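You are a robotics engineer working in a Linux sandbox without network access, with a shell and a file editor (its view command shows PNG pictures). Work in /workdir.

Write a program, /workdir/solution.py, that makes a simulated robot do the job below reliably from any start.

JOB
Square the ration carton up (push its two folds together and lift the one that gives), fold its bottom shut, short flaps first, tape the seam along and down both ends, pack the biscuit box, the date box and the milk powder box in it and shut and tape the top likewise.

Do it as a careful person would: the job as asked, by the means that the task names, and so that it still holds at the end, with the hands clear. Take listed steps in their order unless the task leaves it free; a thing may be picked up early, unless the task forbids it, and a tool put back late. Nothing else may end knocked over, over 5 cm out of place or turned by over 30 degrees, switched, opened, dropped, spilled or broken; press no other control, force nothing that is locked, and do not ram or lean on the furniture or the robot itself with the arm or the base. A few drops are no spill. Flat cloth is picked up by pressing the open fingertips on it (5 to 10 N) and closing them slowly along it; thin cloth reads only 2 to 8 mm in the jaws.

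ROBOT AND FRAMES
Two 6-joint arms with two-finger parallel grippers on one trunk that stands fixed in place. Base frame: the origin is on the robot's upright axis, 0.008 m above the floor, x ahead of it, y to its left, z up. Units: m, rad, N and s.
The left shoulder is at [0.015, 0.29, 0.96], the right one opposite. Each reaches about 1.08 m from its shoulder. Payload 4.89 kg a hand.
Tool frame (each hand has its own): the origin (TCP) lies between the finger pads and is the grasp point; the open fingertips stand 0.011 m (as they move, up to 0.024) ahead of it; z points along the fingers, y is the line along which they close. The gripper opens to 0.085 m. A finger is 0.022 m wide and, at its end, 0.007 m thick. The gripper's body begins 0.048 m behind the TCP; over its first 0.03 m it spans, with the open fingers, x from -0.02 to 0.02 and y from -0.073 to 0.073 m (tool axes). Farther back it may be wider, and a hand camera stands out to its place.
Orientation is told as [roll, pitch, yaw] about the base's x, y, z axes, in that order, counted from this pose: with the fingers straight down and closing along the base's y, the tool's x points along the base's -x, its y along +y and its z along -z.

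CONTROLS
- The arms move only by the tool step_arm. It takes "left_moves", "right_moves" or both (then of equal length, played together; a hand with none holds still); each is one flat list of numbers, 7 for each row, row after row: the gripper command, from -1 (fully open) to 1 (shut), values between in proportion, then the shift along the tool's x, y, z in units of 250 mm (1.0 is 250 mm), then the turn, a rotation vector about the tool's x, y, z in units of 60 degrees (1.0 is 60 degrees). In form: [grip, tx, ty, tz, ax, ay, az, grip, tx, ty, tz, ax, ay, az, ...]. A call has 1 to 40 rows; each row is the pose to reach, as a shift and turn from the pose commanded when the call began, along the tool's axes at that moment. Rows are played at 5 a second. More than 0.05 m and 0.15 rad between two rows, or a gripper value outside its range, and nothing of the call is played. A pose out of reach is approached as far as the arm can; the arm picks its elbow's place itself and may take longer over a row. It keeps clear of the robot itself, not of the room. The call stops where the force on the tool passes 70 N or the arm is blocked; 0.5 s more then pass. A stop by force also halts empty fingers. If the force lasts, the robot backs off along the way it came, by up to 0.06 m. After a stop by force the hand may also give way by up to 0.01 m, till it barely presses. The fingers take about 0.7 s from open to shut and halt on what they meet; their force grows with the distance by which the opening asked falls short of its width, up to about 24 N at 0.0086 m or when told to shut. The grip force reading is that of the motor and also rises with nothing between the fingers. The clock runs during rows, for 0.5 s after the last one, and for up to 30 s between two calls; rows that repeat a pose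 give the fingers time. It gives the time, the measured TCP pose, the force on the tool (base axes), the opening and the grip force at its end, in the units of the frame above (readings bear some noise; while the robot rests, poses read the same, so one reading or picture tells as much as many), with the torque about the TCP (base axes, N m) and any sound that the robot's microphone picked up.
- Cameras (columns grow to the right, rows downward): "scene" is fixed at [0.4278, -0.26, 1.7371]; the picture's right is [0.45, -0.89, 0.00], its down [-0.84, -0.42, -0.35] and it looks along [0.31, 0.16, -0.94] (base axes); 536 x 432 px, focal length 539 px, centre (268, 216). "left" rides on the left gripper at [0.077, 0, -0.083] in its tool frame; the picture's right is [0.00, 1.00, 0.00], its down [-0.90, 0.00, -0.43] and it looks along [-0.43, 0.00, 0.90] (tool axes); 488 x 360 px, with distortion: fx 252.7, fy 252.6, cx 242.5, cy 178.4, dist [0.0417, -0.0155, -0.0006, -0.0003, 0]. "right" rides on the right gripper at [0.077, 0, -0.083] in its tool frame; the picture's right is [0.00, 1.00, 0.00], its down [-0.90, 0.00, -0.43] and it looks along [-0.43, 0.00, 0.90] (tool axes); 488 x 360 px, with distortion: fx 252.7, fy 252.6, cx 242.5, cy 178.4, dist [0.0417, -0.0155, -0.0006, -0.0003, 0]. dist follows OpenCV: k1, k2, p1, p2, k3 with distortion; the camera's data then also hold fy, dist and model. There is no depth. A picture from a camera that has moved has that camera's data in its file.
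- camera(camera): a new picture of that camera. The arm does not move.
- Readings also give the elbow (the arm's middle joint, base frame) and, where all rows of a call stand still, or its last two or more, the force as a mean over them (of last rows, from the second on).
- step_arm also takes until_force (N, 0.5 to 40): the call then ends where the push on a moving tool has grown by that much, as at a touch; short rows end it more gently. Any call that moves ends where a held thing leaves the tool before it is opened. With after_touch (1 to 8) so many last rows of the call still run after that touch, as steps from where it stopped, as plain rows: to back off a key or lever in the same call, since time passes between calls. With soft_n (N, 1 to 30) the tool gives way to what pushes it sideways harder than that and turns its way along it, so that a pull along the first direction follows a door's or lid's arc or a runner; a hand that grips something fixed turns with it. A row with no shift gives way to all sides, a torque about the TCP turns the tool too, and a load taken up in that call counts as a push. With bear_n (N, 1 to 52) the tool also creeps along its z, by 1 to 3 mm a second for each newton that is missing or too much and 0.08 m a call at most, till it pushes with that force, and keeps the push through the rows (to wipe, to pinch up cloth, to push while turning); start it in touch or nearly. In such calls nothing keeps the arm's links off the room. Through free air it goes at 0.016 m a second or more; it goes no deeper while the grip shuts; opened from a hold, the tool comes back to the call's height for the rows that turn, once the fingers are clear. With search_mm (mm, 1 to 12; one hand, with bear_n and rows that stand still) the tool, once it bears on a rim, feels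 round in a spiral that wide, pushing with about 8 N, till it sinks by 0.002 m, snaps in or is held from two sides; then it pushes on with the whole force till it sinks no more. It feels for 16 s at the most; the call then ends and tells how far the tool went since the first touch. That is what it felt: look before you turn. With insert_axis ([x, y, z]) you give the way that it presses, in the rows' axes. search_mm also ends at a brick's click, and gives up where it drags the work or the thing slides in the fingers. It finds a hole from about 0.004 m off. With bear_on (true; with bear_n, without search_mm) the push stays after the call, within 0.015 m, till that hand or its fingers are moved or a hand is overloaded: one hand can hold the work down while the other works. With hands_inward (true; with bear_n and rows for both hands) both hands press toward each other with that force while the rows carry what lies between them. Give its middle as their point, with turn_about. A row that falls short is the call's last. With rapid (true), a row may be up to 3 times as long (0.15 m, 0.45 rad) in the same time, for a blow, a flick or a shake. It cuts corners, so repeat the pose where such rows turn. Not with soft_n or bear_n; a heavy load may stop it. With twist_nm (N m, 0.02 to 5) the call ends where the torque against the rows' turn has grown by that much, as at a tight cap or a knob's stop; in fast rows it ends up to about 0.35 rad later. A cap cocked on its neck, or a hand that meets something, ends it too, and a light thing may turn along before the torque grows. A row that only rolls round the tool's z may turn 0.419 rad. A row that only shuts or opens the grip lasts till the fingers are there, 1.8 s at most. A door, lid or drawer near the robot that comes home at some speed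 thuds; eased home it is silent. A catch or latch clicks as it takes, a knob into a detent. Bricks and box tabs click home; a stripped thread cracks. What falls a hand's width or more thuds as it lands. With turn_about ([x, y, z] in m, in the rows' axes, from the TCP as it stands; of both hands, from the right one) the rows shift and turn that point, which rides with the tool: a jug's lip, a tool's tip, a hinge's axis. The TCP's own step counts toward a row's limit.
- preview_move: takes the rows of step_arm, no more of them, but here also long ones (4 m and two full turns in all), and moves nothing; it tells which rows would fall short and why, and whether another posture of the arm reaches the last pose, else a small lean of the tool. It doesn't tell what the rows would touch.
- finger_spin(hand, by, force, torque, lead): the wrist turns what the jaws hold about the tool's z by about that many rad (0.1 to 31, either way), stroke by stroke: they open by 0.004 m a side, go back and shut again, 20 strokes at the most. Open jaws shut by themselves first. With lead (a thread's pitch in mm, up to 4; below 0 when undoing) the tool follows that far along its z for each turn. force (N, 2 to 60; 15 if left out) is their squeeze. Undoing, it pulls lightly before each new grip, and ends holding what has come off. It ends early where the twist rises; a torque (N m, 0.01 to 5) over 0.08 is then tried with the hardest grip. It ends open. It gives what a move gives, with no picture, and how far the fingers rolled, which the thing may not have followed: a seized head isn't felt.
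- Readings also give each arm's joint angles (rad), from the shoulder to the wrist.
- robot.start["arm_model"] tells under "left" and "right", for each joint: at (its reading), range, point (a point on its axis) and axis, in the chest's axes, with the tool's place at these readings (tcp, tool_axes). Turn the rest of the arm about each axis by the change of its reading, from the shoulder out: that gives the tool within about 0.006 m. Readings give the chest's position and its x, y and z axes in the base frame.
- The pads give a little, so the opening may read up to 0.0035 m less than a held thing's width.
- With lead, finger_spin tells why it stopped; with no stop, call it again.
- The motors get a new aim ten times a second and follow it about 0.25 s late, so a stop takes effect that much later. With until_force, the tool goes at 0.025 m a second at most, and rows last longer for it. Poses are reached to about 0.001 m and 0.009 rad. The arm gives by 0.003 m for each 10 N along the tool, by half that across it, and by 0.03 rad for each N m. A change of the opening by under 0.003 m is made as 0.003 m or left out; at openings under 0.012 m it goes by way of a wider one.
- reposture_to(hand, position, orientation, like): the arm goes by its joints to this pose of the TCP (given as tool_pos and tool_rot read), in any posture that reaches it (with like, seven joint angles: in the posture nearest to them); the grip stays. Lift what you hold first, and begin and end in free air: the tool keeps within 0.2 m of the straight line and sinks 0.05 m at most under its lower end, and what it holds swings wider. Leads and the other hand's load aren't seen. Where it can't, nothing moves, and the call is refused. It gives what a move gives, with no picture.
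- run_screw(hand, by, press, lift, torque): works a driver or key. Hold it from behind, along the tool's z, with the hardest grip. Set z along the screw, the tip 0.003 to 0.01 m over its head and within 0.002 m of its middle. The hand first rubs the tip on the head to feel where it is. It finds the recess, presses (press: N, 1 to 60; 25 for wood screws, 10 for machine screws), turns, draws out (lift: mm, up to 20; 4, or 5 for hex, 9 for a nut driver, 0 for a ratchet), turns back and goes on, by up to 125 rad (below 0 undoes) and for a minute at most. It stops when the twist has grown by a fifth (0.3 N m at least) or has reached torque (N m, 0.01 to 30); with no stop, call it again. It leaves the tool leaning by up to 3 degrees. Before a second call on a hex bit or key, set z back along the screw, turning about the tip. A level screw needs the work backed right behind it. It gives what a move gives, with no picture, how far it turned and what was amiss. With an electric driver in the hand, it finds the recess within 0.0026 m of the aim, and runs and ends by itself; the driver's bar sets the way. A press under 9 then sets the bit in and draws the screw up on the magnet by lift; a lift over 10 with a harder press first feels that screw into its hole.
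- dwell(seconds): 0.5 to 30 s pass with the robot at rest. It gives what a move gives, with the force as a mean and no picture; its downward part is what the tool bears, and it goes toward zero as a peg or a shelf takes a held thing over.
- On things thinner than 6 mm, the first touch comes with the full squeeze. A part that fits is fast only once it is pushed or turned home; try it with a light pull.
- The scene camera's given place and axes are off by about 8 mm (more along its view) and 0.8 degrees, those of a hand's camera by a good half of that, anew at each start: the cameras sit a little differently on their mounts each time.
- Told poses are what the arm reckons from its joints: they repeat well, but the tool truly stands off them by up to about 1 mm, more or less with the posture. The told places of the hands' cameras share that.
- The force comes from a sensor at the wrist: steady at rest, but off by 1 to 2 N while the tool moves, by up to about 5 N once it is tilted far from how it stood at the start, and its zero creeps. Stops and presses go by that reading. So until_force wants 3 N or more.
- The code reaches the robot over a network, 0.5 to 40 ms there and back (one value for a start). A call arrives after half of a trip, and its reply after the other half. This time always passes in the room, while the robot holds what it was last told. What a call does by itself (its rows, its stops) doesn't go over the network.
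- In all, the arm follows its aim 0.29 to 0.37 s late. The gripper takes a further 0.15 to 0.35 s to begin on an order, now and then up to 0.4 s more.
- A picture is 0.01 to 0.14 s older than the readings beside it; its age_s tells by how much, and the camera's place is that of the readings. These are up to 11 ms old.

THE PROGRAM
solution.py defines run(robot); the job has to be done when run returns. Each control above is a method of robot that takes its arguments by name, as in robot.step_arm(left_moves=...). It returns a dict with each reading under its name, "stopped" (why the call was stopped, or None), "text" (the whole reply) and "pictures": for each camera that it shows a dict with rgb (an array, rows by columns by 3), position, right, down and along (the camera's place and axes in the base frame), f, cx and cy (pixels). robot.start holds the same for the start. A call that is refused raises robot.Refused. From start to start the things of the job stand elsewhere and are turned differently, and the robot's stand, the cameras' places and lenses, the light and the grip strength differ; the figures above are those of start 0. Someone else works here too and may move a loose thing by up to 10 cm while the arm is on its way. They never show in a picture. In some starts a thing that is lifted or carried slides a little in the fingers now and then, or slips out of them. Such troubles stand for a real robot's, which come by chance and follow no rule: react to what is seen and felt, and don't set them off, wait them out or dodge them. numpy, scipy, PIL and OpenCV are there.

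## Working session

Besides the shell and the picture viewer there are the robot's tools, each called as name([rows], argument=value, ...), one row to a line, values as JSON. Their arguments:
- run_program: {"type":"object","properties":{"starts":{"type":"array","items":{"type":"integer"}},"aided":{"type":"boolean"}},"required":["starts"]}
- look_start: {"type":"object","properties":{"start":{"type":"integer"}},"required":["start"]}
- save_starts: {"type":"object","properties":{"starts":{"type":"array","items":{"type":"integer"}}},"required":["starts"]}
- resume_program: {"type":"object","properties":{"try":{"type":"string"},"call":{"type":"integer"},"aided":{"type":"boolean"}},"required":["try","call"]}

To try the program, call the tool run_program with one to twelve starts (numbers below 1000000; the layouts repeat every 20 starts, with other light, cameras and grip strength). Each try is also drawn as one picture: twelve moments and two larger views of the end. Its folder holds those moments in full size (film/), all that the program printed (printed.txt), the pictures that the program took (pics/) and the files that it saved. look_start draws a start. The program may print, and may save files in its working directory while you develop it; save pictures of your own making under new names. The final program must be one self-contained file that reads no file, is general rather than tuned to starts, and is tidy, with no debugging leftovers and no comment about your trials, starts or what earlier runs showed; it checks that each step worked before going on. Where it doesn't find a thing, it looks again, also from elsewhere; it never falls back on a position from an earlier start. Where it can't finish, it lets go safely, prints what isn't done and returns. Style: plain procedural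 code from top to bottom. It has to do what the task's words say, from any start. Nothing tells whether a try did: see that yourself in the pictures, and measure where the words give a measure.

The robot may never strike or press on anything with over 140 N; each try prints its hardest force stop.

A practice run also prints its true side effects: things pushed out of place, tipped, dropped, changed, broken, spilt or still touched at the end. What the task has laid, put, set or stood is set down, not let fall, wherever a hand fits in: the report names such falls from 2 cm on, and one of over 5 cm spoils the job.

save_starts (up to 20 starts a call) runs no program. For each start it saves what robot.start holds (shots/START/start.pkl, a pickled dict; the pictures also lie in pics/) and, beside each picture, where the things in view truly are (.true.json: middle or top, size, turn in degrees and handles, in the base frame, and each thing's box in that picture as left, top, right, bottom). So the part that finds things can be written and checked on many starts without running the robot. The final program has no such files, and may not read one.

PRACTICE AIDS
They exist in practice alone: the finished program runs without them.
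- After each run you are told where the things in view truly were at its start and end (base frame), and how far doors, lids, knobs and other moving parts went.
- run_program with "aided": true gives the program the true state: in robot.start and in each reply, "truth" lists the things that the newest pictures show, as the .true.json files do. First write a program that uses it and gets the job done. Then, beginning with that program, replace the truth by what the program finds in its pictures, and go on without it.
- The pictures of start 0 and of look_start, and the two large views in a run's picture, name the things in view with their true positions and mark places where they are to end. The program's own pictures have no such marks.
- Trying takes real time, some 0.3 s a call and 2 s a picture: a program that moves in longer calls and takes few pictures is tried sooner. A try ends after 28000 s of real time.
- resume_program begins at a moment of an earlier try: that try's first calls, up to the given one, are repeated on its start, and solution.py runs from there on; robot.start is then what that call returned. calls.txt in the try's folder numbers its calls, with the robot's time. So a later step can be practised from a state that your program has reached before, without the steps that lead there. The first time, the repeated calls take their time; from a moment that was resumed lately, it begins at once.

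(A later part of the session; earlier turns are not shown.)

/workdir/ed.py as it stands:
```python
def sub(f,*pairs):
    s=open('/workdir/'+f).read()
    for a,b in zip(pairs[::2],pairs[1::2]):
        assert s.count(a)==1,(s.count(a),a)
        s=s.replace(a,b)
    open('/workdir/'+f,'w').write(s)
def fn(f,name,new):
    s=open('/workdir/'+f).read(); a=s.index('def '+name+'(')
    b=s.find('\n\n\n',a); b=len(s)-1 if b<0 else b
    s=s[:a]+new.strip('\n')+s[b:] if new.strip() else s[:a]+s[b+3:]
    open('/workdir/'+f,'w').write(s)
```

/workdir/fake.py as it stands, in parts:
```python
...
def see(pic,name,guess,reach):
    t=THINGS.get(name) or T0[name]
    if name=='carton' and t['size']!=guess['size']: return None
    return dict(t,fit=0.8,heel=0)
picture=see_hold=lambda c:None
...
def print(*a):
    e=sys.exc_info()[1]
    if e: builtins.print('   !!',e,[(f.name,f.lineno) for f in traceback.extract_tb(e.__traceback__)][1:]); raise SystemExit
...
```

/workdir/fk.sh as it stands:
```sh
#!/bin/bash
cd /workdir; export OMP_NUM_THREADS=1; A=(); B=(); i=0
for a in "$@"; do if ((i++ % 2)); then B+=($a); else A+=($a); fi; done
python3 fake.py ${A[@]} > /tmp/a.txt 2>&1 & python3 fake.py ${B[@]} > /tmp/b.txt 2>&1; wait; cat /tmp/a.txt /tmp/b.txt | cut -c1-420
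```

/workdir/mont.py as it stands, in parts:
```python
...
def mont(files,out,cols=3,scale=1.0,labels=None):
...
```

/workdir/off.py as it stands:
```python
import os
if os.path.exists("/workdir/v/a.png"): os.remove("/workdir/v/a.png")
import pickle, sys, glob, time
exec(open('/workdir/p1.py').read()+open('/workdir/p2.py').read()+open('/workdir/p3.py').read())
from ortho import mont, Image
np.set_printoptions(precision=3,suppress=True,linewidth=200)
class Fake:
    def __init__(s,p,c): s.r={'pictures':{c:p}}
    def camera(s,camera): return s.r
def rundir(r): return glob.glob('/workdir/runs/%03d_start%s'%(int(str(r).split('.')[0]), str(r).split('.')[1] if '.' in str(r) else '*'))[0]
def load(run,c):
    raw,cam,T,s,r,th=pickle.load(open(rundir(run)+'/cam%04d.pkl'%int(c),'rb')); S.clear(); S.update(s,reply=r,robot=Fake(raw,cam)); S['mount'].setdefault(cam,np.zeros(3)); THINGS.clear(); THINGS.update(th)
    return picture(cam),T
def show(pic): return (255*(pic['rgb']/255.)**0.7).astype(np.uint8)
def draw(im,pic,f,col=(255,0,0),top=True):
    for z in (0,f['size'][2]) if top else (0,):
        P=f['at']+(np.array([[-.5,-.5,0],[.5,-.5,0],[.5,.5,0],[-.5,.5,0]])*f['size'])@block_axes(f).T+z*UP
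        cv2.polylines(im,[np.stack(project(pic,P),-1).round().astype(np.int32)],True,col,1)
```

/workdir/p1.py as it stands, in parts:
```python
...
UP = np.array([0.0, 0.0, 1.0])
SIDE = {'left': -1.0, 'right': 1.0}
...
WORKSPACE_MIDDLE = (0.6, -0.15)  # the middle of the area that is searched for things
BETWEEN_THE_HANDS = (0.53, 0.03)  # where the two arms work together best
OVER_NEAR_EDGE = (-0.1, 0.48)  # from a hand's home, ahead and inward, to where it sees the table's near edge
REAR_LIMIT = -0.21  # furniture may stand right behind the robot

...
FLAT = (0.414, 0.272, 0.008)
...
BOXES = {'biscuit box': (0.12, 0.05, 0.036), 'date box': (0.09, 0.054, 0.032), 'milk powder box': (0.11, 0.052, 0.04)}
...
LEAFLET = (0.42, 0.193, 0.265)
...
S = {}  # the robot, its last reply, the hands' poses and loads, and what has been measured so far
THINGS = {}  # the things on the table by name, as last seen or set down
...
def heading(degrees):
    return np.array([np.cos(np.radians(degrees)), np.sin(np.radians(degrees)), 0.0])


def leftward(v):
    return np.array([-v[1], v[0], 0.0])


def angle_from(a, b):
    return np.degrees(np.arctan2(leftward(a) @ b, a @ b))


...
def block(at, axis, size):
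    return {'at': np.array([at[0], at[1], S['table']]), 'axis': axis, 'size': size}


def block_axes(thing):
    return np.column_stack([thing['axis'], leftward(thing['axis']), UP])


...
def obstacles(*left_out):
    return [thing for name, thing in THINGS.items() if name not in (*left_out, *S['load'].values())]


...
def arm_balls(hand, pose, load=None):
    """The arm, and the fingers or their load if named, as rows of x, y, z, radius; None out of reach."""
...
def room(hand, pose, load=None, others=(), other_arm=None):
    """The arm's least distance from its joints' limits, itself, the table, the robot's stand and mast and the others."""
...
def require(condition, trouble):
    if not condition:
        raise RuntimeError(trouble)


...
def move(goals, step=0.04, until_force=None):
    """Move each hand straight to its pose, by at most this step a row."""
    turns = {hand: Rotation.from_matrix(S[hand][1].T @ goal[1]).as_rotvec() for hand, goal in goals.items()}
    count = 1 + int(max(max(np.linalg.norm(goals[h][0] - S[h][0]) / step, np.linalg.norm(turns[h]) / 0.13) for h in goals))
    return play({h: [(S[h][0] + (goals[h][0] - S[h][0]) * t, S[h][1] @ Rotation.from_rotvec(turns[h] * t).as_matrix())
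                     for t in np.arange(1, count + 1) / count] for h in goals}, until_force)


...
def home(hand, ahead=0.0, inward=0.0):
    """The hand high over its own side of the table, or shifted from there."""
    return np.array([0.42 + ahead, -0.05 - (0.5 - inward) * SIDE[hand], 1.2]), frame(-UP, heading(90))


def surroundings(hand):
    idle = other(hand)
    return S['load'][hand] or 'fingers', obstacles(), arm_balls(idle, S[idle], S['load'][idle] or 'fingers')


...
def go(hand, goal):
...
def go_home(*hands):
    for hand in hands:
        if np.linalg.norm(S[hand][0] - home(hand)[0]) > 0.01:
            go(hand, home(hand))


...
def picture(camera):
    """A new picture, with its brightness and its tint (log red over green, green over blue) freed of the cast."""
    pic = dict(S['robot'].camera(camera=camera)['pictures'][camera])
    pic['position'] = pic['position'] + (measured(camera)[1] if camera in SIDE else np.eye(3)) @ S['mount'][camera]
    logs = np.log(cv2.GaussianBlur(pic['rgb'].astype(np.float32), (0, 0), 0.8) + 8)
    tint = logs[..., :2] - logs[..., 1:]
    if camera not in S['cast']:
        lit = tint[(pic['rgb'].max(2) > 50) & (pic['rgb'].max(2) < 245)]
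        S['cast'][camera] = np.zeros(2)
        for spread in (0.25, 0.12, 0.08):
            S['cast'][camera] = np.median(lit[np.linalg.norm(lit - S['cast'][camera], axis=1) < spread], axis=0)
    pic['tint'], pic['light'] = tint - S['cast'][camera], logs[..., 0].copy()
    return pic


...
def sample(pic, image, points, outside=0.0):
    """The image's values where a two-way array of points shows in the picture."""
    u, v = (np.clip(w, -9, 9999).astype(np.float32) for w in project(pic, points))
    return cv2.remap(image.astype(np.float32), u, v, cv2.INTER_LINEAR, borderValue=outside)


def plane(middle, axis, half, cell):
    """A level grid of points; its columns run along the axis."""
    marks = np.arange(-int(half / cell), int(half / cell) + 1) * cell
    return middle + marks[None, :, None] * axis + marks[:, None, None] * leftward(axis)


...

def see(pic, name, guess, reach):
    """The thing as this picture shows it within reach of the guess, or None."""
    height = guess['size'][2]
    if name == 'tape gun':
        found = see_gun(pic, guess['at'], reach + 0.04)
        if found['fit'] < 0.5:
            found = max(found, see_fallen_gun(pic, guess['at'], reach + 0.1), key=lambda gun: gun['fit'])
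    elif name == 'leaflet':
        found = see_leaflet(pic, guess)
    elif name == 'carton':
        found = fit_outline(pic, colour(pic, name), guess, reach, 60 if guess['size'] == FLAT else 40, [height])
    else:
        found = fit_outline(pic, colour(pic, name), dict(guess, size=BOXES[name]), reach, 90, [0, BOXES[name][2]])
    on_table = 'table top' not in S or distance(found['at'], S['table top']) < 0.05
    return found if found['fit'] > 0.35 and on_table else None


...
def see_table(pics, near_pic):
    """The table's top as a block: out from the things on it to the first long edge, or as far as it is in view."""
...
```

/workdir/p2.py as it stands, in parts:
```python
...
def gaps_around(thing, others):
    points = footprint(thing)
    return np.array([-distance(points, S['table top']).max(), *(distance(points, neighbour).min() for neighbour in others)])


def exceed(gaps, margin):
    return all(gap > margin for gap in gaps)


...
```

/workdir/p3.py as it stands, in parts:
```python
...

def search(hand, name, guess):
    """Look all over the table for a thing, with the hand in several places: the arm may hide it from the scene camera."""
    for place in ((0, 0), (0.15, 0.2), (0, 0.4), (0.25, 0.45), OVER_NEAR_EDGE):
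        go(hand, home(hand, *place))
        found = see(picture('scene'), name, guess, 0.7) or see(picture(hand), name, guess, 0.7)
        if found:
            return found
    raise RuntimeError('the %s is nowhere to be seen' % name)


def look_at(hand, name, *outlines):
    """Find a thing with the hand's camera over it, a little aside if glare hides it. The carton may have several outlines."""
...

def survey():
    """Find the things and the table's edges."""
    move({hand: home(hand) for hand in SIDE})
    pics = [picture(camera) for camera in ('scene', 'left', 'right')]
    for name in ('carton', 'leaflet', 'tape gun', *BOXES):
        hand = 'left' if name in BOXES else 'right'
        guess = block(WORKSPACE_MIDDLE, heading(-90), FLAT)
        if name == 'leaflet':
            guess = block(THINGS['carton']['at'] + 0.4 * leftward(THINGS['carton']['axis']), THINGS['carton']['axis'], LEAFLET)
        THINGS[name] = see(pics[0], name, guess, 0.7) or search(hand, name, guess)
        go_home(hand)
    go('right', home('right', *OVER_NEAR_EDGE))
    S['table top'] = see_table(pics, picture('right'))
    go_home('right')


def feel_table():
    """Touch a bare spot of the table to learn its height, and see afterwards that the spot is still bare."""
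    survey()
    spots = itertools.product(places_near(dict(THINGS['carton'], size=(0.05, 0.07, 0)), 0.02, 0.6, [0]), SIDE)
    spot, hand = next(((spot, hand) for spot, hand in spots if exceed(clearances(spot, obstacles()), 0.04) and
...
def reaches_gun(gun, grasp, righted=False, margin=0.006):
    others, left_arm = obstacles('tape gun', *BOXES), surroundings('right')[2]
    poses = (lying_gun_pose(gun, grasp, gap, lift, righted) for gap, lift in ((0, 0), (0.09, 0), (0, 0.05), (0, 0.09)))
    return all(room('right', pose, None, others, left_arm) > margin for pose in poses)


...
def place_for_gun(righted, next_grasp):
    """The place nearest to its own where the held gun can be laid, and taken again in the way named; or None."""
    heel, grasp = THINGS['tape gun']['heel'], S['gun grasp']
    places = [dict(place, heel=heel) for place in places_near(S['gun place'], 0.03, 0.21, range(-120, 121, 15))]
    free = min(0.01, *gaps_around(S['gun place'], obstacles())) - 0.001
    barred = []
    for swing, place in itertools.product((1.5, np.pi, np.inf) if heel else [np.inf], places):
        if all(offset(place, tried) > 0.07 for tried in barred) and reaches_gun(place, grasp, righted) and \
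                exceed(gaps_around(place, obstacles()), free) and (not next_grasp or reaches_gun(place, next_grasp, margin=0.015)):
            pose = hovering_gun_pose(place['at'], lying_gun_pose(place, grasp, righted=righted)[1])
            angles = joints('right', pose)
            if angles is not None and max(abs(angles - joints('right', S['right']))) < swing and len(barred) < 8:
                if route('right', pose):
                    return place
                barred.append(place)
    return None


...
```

View /workdir/v/a.png

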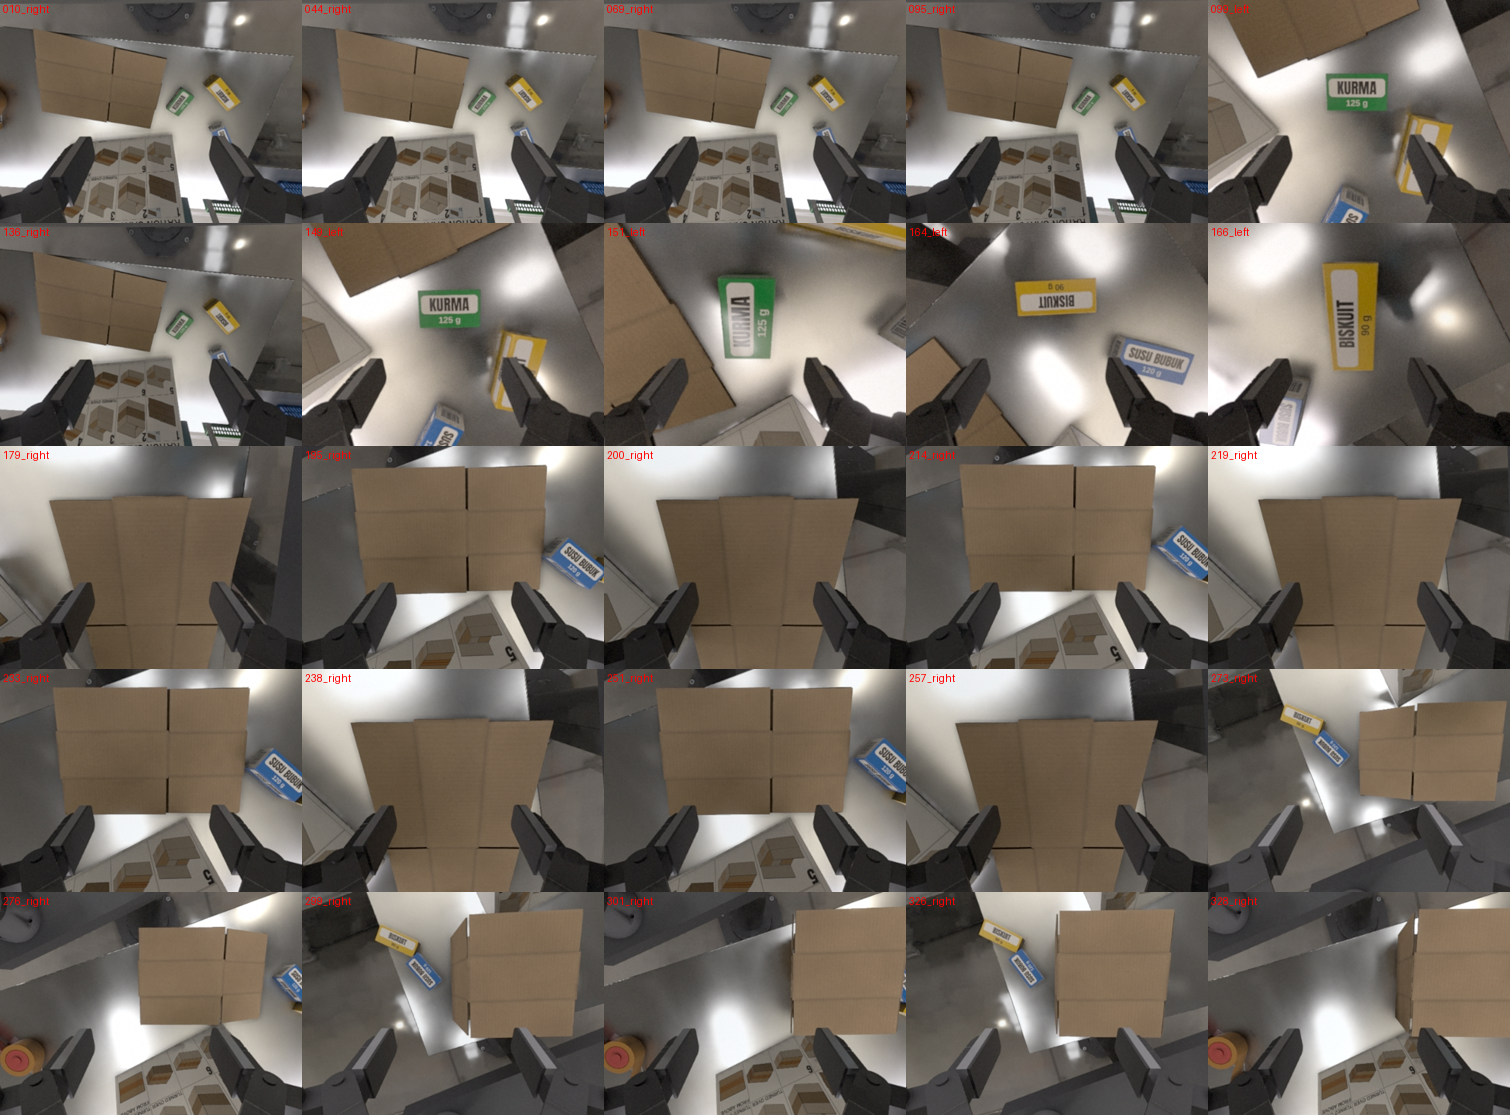

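```bash
cd /workdir && cat >> off.py <<'EOF'
import json
def raw(run, n):
    f = glob.glob(rundir(run) + '/pics/%03d_*.png' % n)[0]; j = json.load(open(f[:-4] + '.json'))
    p = {k: np.array(v) if isinstance(v, list) else v for k, v in j.items()}; p['rgb'] = np.array(Image.open(f).convert('RGB'))
    return p, f.split('_')[-1][:-4]
def fresh(table=0.74):
    S.clear(); THINGS.clear(); S.update(table=table, cast={}, mount=dict.fromkeys(['scene', *SIDE], np.zeros(3)), load=dict.fromkeys(SIDE), reply={h + k: [0, 0, 0] for h in SIDE for k in ('_tool_rot', '_tool_pos')})
def png(run, n):
    p, cam = raw(run, n); S['robot'] = Fake(p, cam); return picture(cam)
EOF
cat > t37.py <<'EOF'
from off import *
fresh(); ims = []
P = {n: png('81.93', n) for n in (2, 3, 4, 10, 21, 22, 38, 39, 48, 64, 65, 78, 91, 123, 124, 125, 130, 131, 133, 134, 136)}
g = block(WORKSPACE_MIDDLE, heading(-90), FLAT)
for n, pic in P.items():
    im = show(pic); o = []
    for name in BOXES:
        f = see(pic, name, g, 0.7)
        if f: o.append('%s %s %.2f' % (name[:4], f['at'][:2].round(2), f['fit'])); draw(im, pic, f)
    print(n, *o)
    if n in (123, 124, 136): ims.append(Image.fromarray(im))
mont(ims, 'v/a.png', 3, 1.0, ['123', '124', '136'])
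EOF
python3 t37.py
```

```text
2 bisc [1.12 0.3 ] 0.45 date [1.03 0.4 ] 0.37 milk [ 0.16 -0.25] 0.61
3 bisc [0.43 0.15] 0.39 date [0.46 0.02] 0.75
4
10 bisc [0.42 0.18] 0.76 date [0.46 0.04] 0.80
21 bisc [1.12 0.31] 0.45 date [1.04 0.37] 0.37 milk [1.24 0.14] 0.57
22 bisc [0.41 0.16] 0.36 date [0.46 0.02] 0.78
38 bisc [1.12 0.31] 0.45 date [1.04 0.37] 0.37 milk [1.23 0.14] 0.59
39 bisc [0.42 0.16] 0.46 date [0.45 0.02] 0.72 milk [0.6  0.19] 0.82
48 bisc [1.12 0.31] 0.44 date [1.03 0.4 ] 0.38 milk [ 0.17 -0.25] 0.59
64 bisc [1.12 0.32] 0.46 date [1.04 0.37] 0.37 milk [ 0.16 -0.25] 0.59
65 bisc [0.42 0.16] 0.46 date [0.45 0.02] 0.70 milk [0.61 0.19] 0.82
78 bisc [1.12 0.32] 0.46 date [1.03 0.4 ] 0.38 milk [ 0.17 -0.25] 0.61
91 bisc [1.12 0.31] 0.45 date [1.04 0.37] 0.36 milk [ 0.8  -0.07] 0.62
123 bisc [1.12 0.31] 0.46 date [1.03 0.4 ] 0.38 milk [ 0.16 -0.26] 0.58
124 bisc [0.43 0.15] 0.40 date [0.46 0.02] 0.74
125
130 bisc [1.12 0.31] 0.45 date [1.04 0.37] 0.37 milk [ 0.16 -0.25] 0.57
131 bisc [0.43 0.15] 0.41 date [0.46 0.02] 0.74
133 bisc [1.12 0.31] 0.44 date [1.04 0.37] 0.37 milk [1.24 0.13] 0.58
134 bisc [0.43 0.15] 0.41 date [0.46 0.02] 0.74
136 bisc [0.42 0.18] 0.77 date [0.46 0.04] 0.81
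```

View /workdir/v/a.png

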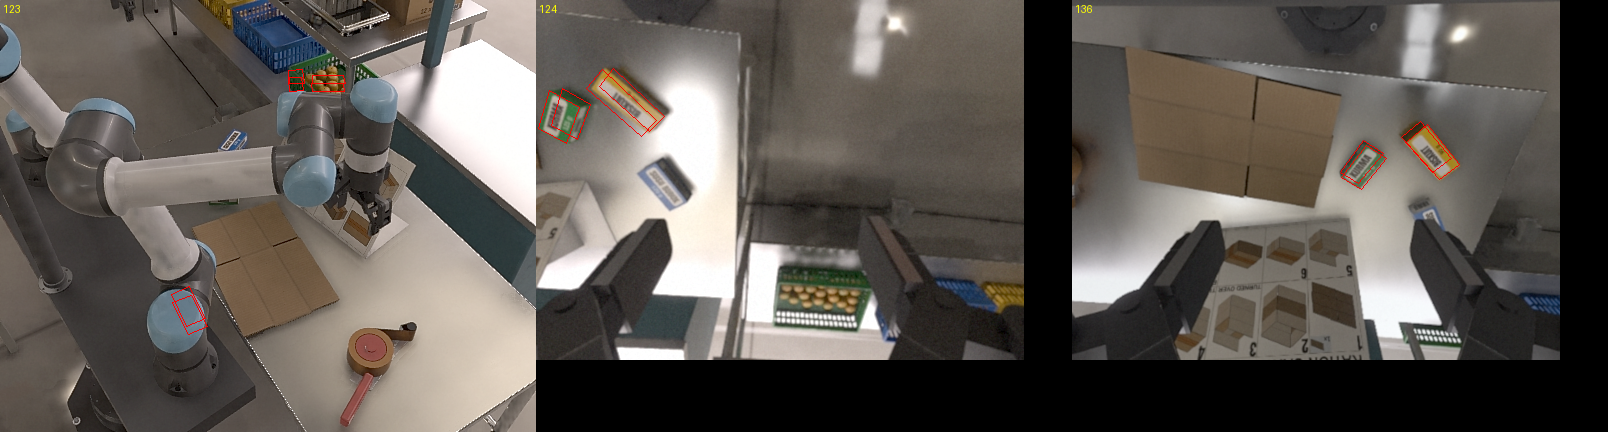

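```bash
cd /workdir && cat > e.py <<'EOF'
from ed import *
sub('p1.py',
"OVER_NEAR_EDGE = (-0.1, 0.48)  # from a hand's home, ahead and inward, to where it sees the table's near edge\n",
"LOOKOUTS = {'home': (0, 0), 'side': (0.2, 0.15), 'far': (0.25, 0.45), 'near': (-0.1, 0.48)}  # ahead and inward of a hand's home\n"
"SURE_SIGHTING = 0.7  # the trust that one clear sighting earns, or two poor ones that agree\n",
"    pic = dict(S['robot'].camera(camera=camera)['pictures'][camera])", "    pic = dict(S['robot'].camera(camera=camera)['pictures'][camera], camera=camera)",
'''def see(pic, name, guess, reach):
''', '''def behind_an_arm(pic, point):
    """Whether an arm stands between the scene camera and the point. Its caps are as blue as a box."""
    arms = [arm_balls(hand, S[hand]) for hand in SIDE if pic['camera'] == 'scene']
    sight_line = np.linspace(pic['position'], point, 60)[:, None]
    return any((np.linalg.norm(sight_line - arm[:, :3], axis=2) < arm[:, 3] + 0.02).any() for arm in arms if arm is not None)


def see(pic, name, guess, reach):
''',
'''    return found if found['fit'] > 0.35 and on_table else None
''', '''    if found['fit'] > 0.35 and on_table and not behind_an_arm(pic, found['at'] + height / 2 * UP):
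        return dict(found, eye=pic['position'])
    return None


def surest(sightings):
    """The sighting with most 'trust': its own fit, and those of the sightings from elsewhere that agree with it."""
    def agree(a, b):
        return np.linalg.norm(a['at'] - b['at']) < 0.05 and np.linalg.norm(a['eye'] - b['eye']) > 0.1

    rated = [dict(a, trust=a['fit'] + 0.9 * sum(b['fit'] for b in sightings if b and agree(a, b))) for a in sightings if a]
    return max(rated, key=lambda sighting: sighting['trust'], default={'trust': 0})
''')
fn('p3.py', 'search', '''
def search(hand, name, guess):
    """Look all over the table for a thing, from each lookout in turn: the arm may hide it from the scene camera."""
    sightings = []
    for place in LOOKOUTS.values():
        if surest(sightings)['trust'] < SURE_SIGHTING and room(hand, home(hand, *place), *surroundings(hand)) > 0.02:
            go(hand, home(hand, *place))
            sightings += [see(picture(camera), name, guess, 0.7) for camera in ('scene', hand)]
    require(surest(sightings)['trust'], 'the %s is nowhere to be seen' % name)
    return surest(sightings)
''')
fn('p3.py', 'survey', '''
def survey():
    """Find the things and the table's edges, in the scene picture and from the lookouts of both hands."""
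    move({hand: home(hand) for hand in SIDE})
    pics = {'scene': picture('scene')}
    for hand in SIDE:
        for lookout, place in LOOKOUTS.items():
            go(hand, home(hand, *place))
            pics[hand, lookout] = picture(hand)
        go_home(hand)
    for name in ('carton', 'leaflet', 'tape gun', *BOXES):
        hand = 'left' if name in BOXES else 'right'
        guess = block(WORKSPACE_MIDDLE, heading(-90), FLAT)
        if name == 'leaflet':
            guess = block(THINGS['carton']['at'] + 0.4 * leftward(THINGS['carton']['axis']), THINGS['carton']['axis'], LEAFLET)
        found = surest([see(pic, name, guess, 0.7) for pic in pics.values()])
        THINGS[name] = found if found['trust'] >= SURE_SIGHTING else search(hand, name, guess)
        go_home(hand)
    S['table top'] = see_table([pics['scene'], pics['left', 'home'], pics['right', 'home']], pics['right', 'near'])
''')
sub('p3.py', "                exceed(gaps_around(place, obstacles()), free) and (not next_grasp or reaches_gun(place, next_grasp, margin=0.015)):",
"                exceed(gaps_around(place, obstacles()), free) and \\\n                (not next_grasp or reaches_gun(place, next_grasp, margin=0.015)):")
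sub('fake.py', "return dict(t,fit=0.8,heel=0)", "return dict(t,fit=0.8,heel=0,eye=np.zeros(3))")
EOF
python3 e.py; cat > t37.py <<'EOF'
from off import *
fresh(); S.update(left=home('left'), right=home('right'))
print([(h, k, round(float(room(h, home(h, *p), *surroundings(h))), 3)) for h in SIDE for k, p in LOOKOUTS.items()])
P = {n: png('81.93', n) for n in (2, 3, 4, 10, 26, 39)}
for name in ('carton', 'leaflet', 'tape gun', *BOXES):
    t = time.time(); guess = block(WORKSPACE_MIDDLE, heading(-90), FLAT)
    if name == 'leaflet': guess = block(THINGS['carton']['at'] + 0.4 * leftward(THINGS['carton']['axis']), THINGS['carton']['axis'], LEAFLET)
    L = [see(p, name, guess, 0.7) for p in P.values()]; f = THINGS[name] = surest(L)
    print(name, f['at'][:2], '%.2f' % f['trust'], [s and round(float(s['fit']), 2) for s in L], 'cpu %.1f' % (time.time() - t))
t = see_table([P[2], P[3], P[4]], P[10]); c = (t['at'] - [0.6, -0.15, 0]) @ block_axes(t); L, W, _ = t['size']; print(np.array([L / 2 - c[0], L / 2 + c[0], W / 2 - c[1], W / 2 + c[1]]))
EOF
python3 t37.py; ./fk.sh 0 13 | cut -c1-150
```

```text
[('left', 'home', 0.085), ('left', 'side', 0.085), ('left', 'far', 0.025), ('left', 'near', 0.085), ('right', 'home', 0.085), ('right', 'side', 0.085), ('right', 'far', 0.066), ('right', 'near', 0.076)]
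carton [ 0.402 -0.243] 2.39 [0.7, None, 0.53, 0.8, 0.53, None] cpu 2.3
leaflet [ 0.743 -0.182] 2.07 [None, None, 0.58, 0.65, 0.57, 0.43] cpu 6.1
tape gun [ 0.424 -0.654] 2.32 [0.83, None, 0.83, None, 0.83, None] cpu 5.0
biscuit box [0.424 0.183] 1.53 [None, 0.39, None, 0.76, None, 0.46] cpu 2.8
date box [0.458 0.039] 2.12 [0.37, 0.75, None, 0.8, None, 0.72] cpu 2.2
milk powder box [0.605 0.191] 0.82 [None, None, None, None, None, 0.82] cpu 2.6
[0.833 0.96  0.715 0.276]
0 {s: [ 0.69 -0.09] -78 m0.025, c: [0.53 0.01] 160 m0.026, parks: 3, gun: [(0, 48, 0)@0.00, (0, 48, 0)@0.00]} t=1153 cpu=14
13 {s: [0.47 0.06] -102 m0.019, c: [ 0.45 -0.01] 140 m0.008, parks: 3, gun: [(0, 48, 0)@0.00, (0, 48, 0)@0.00]} t=1117 cpu=44 
      back leftdo_job (-0.219, 'do_job:1670/shut_flaps:1525')
```

```bash
cd /workdir && cat >> t37.py <<'EOF'
print('leaflet', angle_from(heading(0), THINGS['leaflet']['axis']), 'table', angle_from(heading(0), t['axis']))
pickle.dump(dict(THINGS), open('v/t93.pkl', 'wb'))
ims = []
for n in (2, 3, 4, 10):
    G = plane(np.array([0.6, -0.15, 0.74]), heading(-90), 1.0, 0.005)[::-1]
    im = np.ascontiguousarray(sample(P[n], show(P[n]), G).astype(np.uint8))
    px = lambda Q: np.stack([(0.85 - Q[..., 1]) / 0.005, (1.6 - Q[..., 0]) / 0.005], -1).round().astype(np.int32)
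    for f in (t, *THINGS.values()): cv2.polylines(im, [px(f['at'] + (np.array([[-.5, -.5, 0], [.5, -.5, 0], [.5, .5, 0], [-.5, .5, 0]]) * f['size']) @ block_axes(f).T)], True, (255, 0, 0), 1)
    ims.append(Image.fromarray(im))
mont(ims, 'v/a.png', 4, 1.0, ['scene', 'left', 'right', 'near'])
EOF
python3 t37.py | tail -2
```

```text
[0.833 0.96  0.715 0.276]
leaflet -79.5 table -89.89999999999999
```

View /workdir/v/a.png

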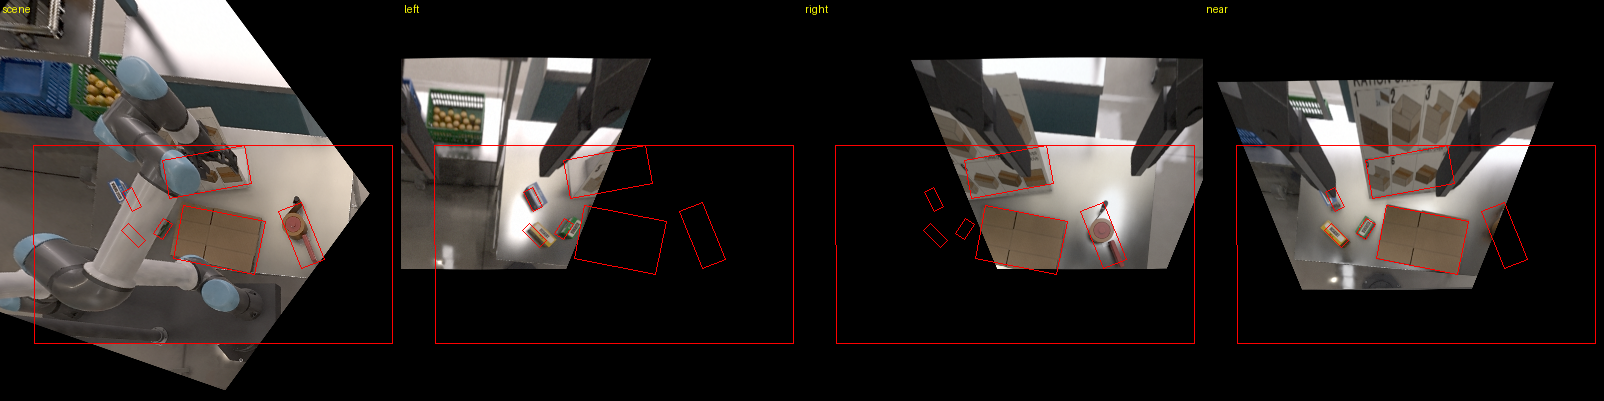

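```bash
cd /workdir && wc -l p1.py p2.py p3.py solution.py && grep -n "^def " p1.py && cat t36.py t37.py t34.py
```

```text
   688 p1.py
   236 p2.py
   779 p3.py
  1678 solution.py
  3381 total
64:def unit(v):
68:def level(v):
72:def turn(axis, degrees):
76:def heading(degrees):
80:def leftward(v):
84:def angle_from(a, b):
88:def lean(toward, degrees):
93:def frame(z, y):
99:def placed(point, axes, local):
104:def shifted(pose, by):
108:def resting(point, axes, normal, opening=0.0):
114:def block(at, axis, size):
118:def block_axes(thing):
122:def footprint(thing):
127:def distance(points, thing):
138:def obstacles(*left_out):
142:def in_carton(thing):
146:def around_box(box):
155:def gun_hold(slant, slide=0.0, heel=0):
160:def on_held_gun(points, pose, hold):
167:def other(hand):
171:def shoulder(hand):
175:def joints(hand, pose):
197:def balls(a, b, radius, count):
201:def arm_balls(hand, pose, load=None):
226:def arms_apart(a, b):
232:def room(hand, pose, load=None, others=(), other_arm=None):
248:def require(condition, trouble):
253:def measured(hand):
259:def tare(*hands):
264:def push(ways):
269:def rows(hand, poses):
278:def play(paths, until_force=None):
307:def holding(hand):
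312:def move(goals, step=0.04, until_force=None):
320:def nudge(shifts, step=0.04, until_force=None):
324:def approach(goals):
328:def grip(openings):
333:def touch_down(hand, depth, force=4):
337:def press(ways, force, reach=0.025):
351:def leg(hand, start, goal):
373:def home(hand, ahead=0.0, inward=0.0):
378:def surroundings(hand):
383:def route(hand, goal):
409:def go(hand, goal):
418:def go_home(*hands):
426:def picture(camera):
441:def project(pic, points):
453:def sample(pic, image, points, outside=0.0):
459:def plane(middle, axis, half, cell):
465:def filled(mask):
473:def colour(pic, name):
484:def ring_contrast(cover, length, width, ring):
492:def fit_outline(pic, mask, guess, reach, spread, heights):
514:def silhouette(pic, foot, rise):
521:def see_walls(pics, guess):
541:def see_gun(pic, near, reach):
554:def see_fallen_gun(pic, near, reach):
568:def see_hold(pic):
583:def see_leaflet(pic, guess):
606:def behind_an_arm(pic, point):
613:def see(pic, name, guess, reach):
632:def surest(sightings):
641:def see_in_carton(pic, name, carton):
656:def edge_lengths(pic, points):
666:def see_table(pics, near_pic):
from off import *
import re
P = {}
for d in sorted(glob.glob('runs/*')):
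    r = int(d[5:8]); run = '%d.%s' % (r, d[14:])
    if r not in (64, 66, 70, 78, 79, 80): continue
    k = 3 if r >= 79 else 4
    try: a, b = (pickle.load(open(d + '/state%02d.pkl' % i, 'rb')) for i in (k, k + 1))
    except Exception: continue
    pics = [load(run, a[1] + i)[0] for i in (2, 3, 4)]
    near = load(run, max(n for n in (int(f[-8:-4]) for f in glob.glob(d + '/cam*.pkl')) if n <= b[1]))[0] if r == 80 else pics[2]
    THINGS.update(b[3]); t = see_table(pics, near); o = b[2]['table top']
    def f(t):
        c = (t['at'] - [0.6, -0.15, 0]) @ block_axes(t); L, W, _ = t['size']; return np.array([L / 2 - c[0], L / 2 + c[0], W / 2 - c[1], W / 2 + c[1]])
    side = min(t['size'][0] / 2 - abs((x['at'] - t['at']) @ t['axis']) for x in THINGS.values()); P[run] = side
    if r == 80 or abs(f(t) - f(o)).max() > 0.02: print(run, f(o).round(2), f(t).round(2))
print(sorted((round(float(v), 2), k) for k, v in P.items())[:5])
from off import *
fresh(); S.update(left=home('left'), right=home('right'))
print([(h, k, round(float(room(h, home(h, *p), *surroundings(h))), 3)) for h in SIDE for k, p in LOOKOUTS.items()])
P = {n: png('81.93', n) for n in (2, 3, 4, 10, 26, 39)}
for name in ('carton', 'leaflet', 'tape gun', *BOXES):
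    t = time.time(); guess = block(WORKSPACE_MIDDLE, heading(-90), FLAT)
    if name == 'leaflet': guess = block(THINGS['carton']['at'] + 0.4 * leftward(THINGS['carton']['axis']), THINGS['carton']['axis'], LEAFLET)
    L = [see(p, name, guess, 0.7) for p in P.values()]; f = THINGS[name] = surest(L)
    print(name, f['at'][:2], '%.2f' % f['trust'], [s and round(float(s['fit']), 2) for s in L], 'cpu %.1f' % (time.time() - t))
t = see_table([P[2], P[3], P[4]], P[10]); c = (t['at'] - [0.6, -0.15, 0]) @ block_axes(t); L, W, _ = t['size']; print(np.array([L / 2 - c[0], L / 2 + c[0], W / 2 - c[1], W / 2 + c[1]]))
print('leaflet', angle_from(heading(0), THINGS['leaflet']['axis']), 'table', angle_from(heading(0), t['axis']))
pickle.dump(dict(THINGS), open('v/t93.pkl', 'wb'))
ims = []
for n in (2, 3, 4, 10):
    G = plane(np.array([0.6, -0.15, 0.74]), heading(-90), 1.0, 0.005)[::-1]
    im = np.ascontiguousarray(sample(P[n], show(P[n]), G).astype(np.uint8))
    px = lambda Q: np.stack([(0.85 - Q[..., 1]) / 0.005, (1.6 - Q[..., 0]) / 0.005], -1).round().astype(np.int32)
    for f in (t, *THINGS.values()): cv2.polylines(im, [px(f['at'] + (np.array([[-.5, -.5, 0], [.5, -.5, 0], [.5, .5, 0], [-.5, .5, 0]]) * f['size']) @ block_axes(f).T)], True, (255, 0, 0), 1)
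    ims.append(Image.fromarray(im))
mont(ims, 'v/a.png', 4, 1.0, ['scene', 'left', 'right', 'near'])
from off import *
P = {}
for d in sorted(glob.glob('runs/*')):
    r = int(d[5:8])
    if r not in (56, 64, 66, 70, 78, 79): continue
    try: st = pickle.load(open(d + '/state%02d.pkl' % (5 if r == 79 else 6), 'rb'))
    except Exception: continue
    t = st[2]['table top']; c = (t['at'] - [0.6, -0.15, 0]) @ block_axes(t); L, W, _ = t['size']
    P.setdefault(int(d[14:]) % 20, []).append('%s:%.0f L%.2f R%.2f F%.2f B%.2f' % (d[14:], angle_from(heading(0), t['axis']), L / 2 - c[0], L / 2 + c[0], W / 2 - c[1], W / 2 + c[1]))
for k in sorted(P): print(k, ' | '.join(P[k]).replace('0.', '.'))
```

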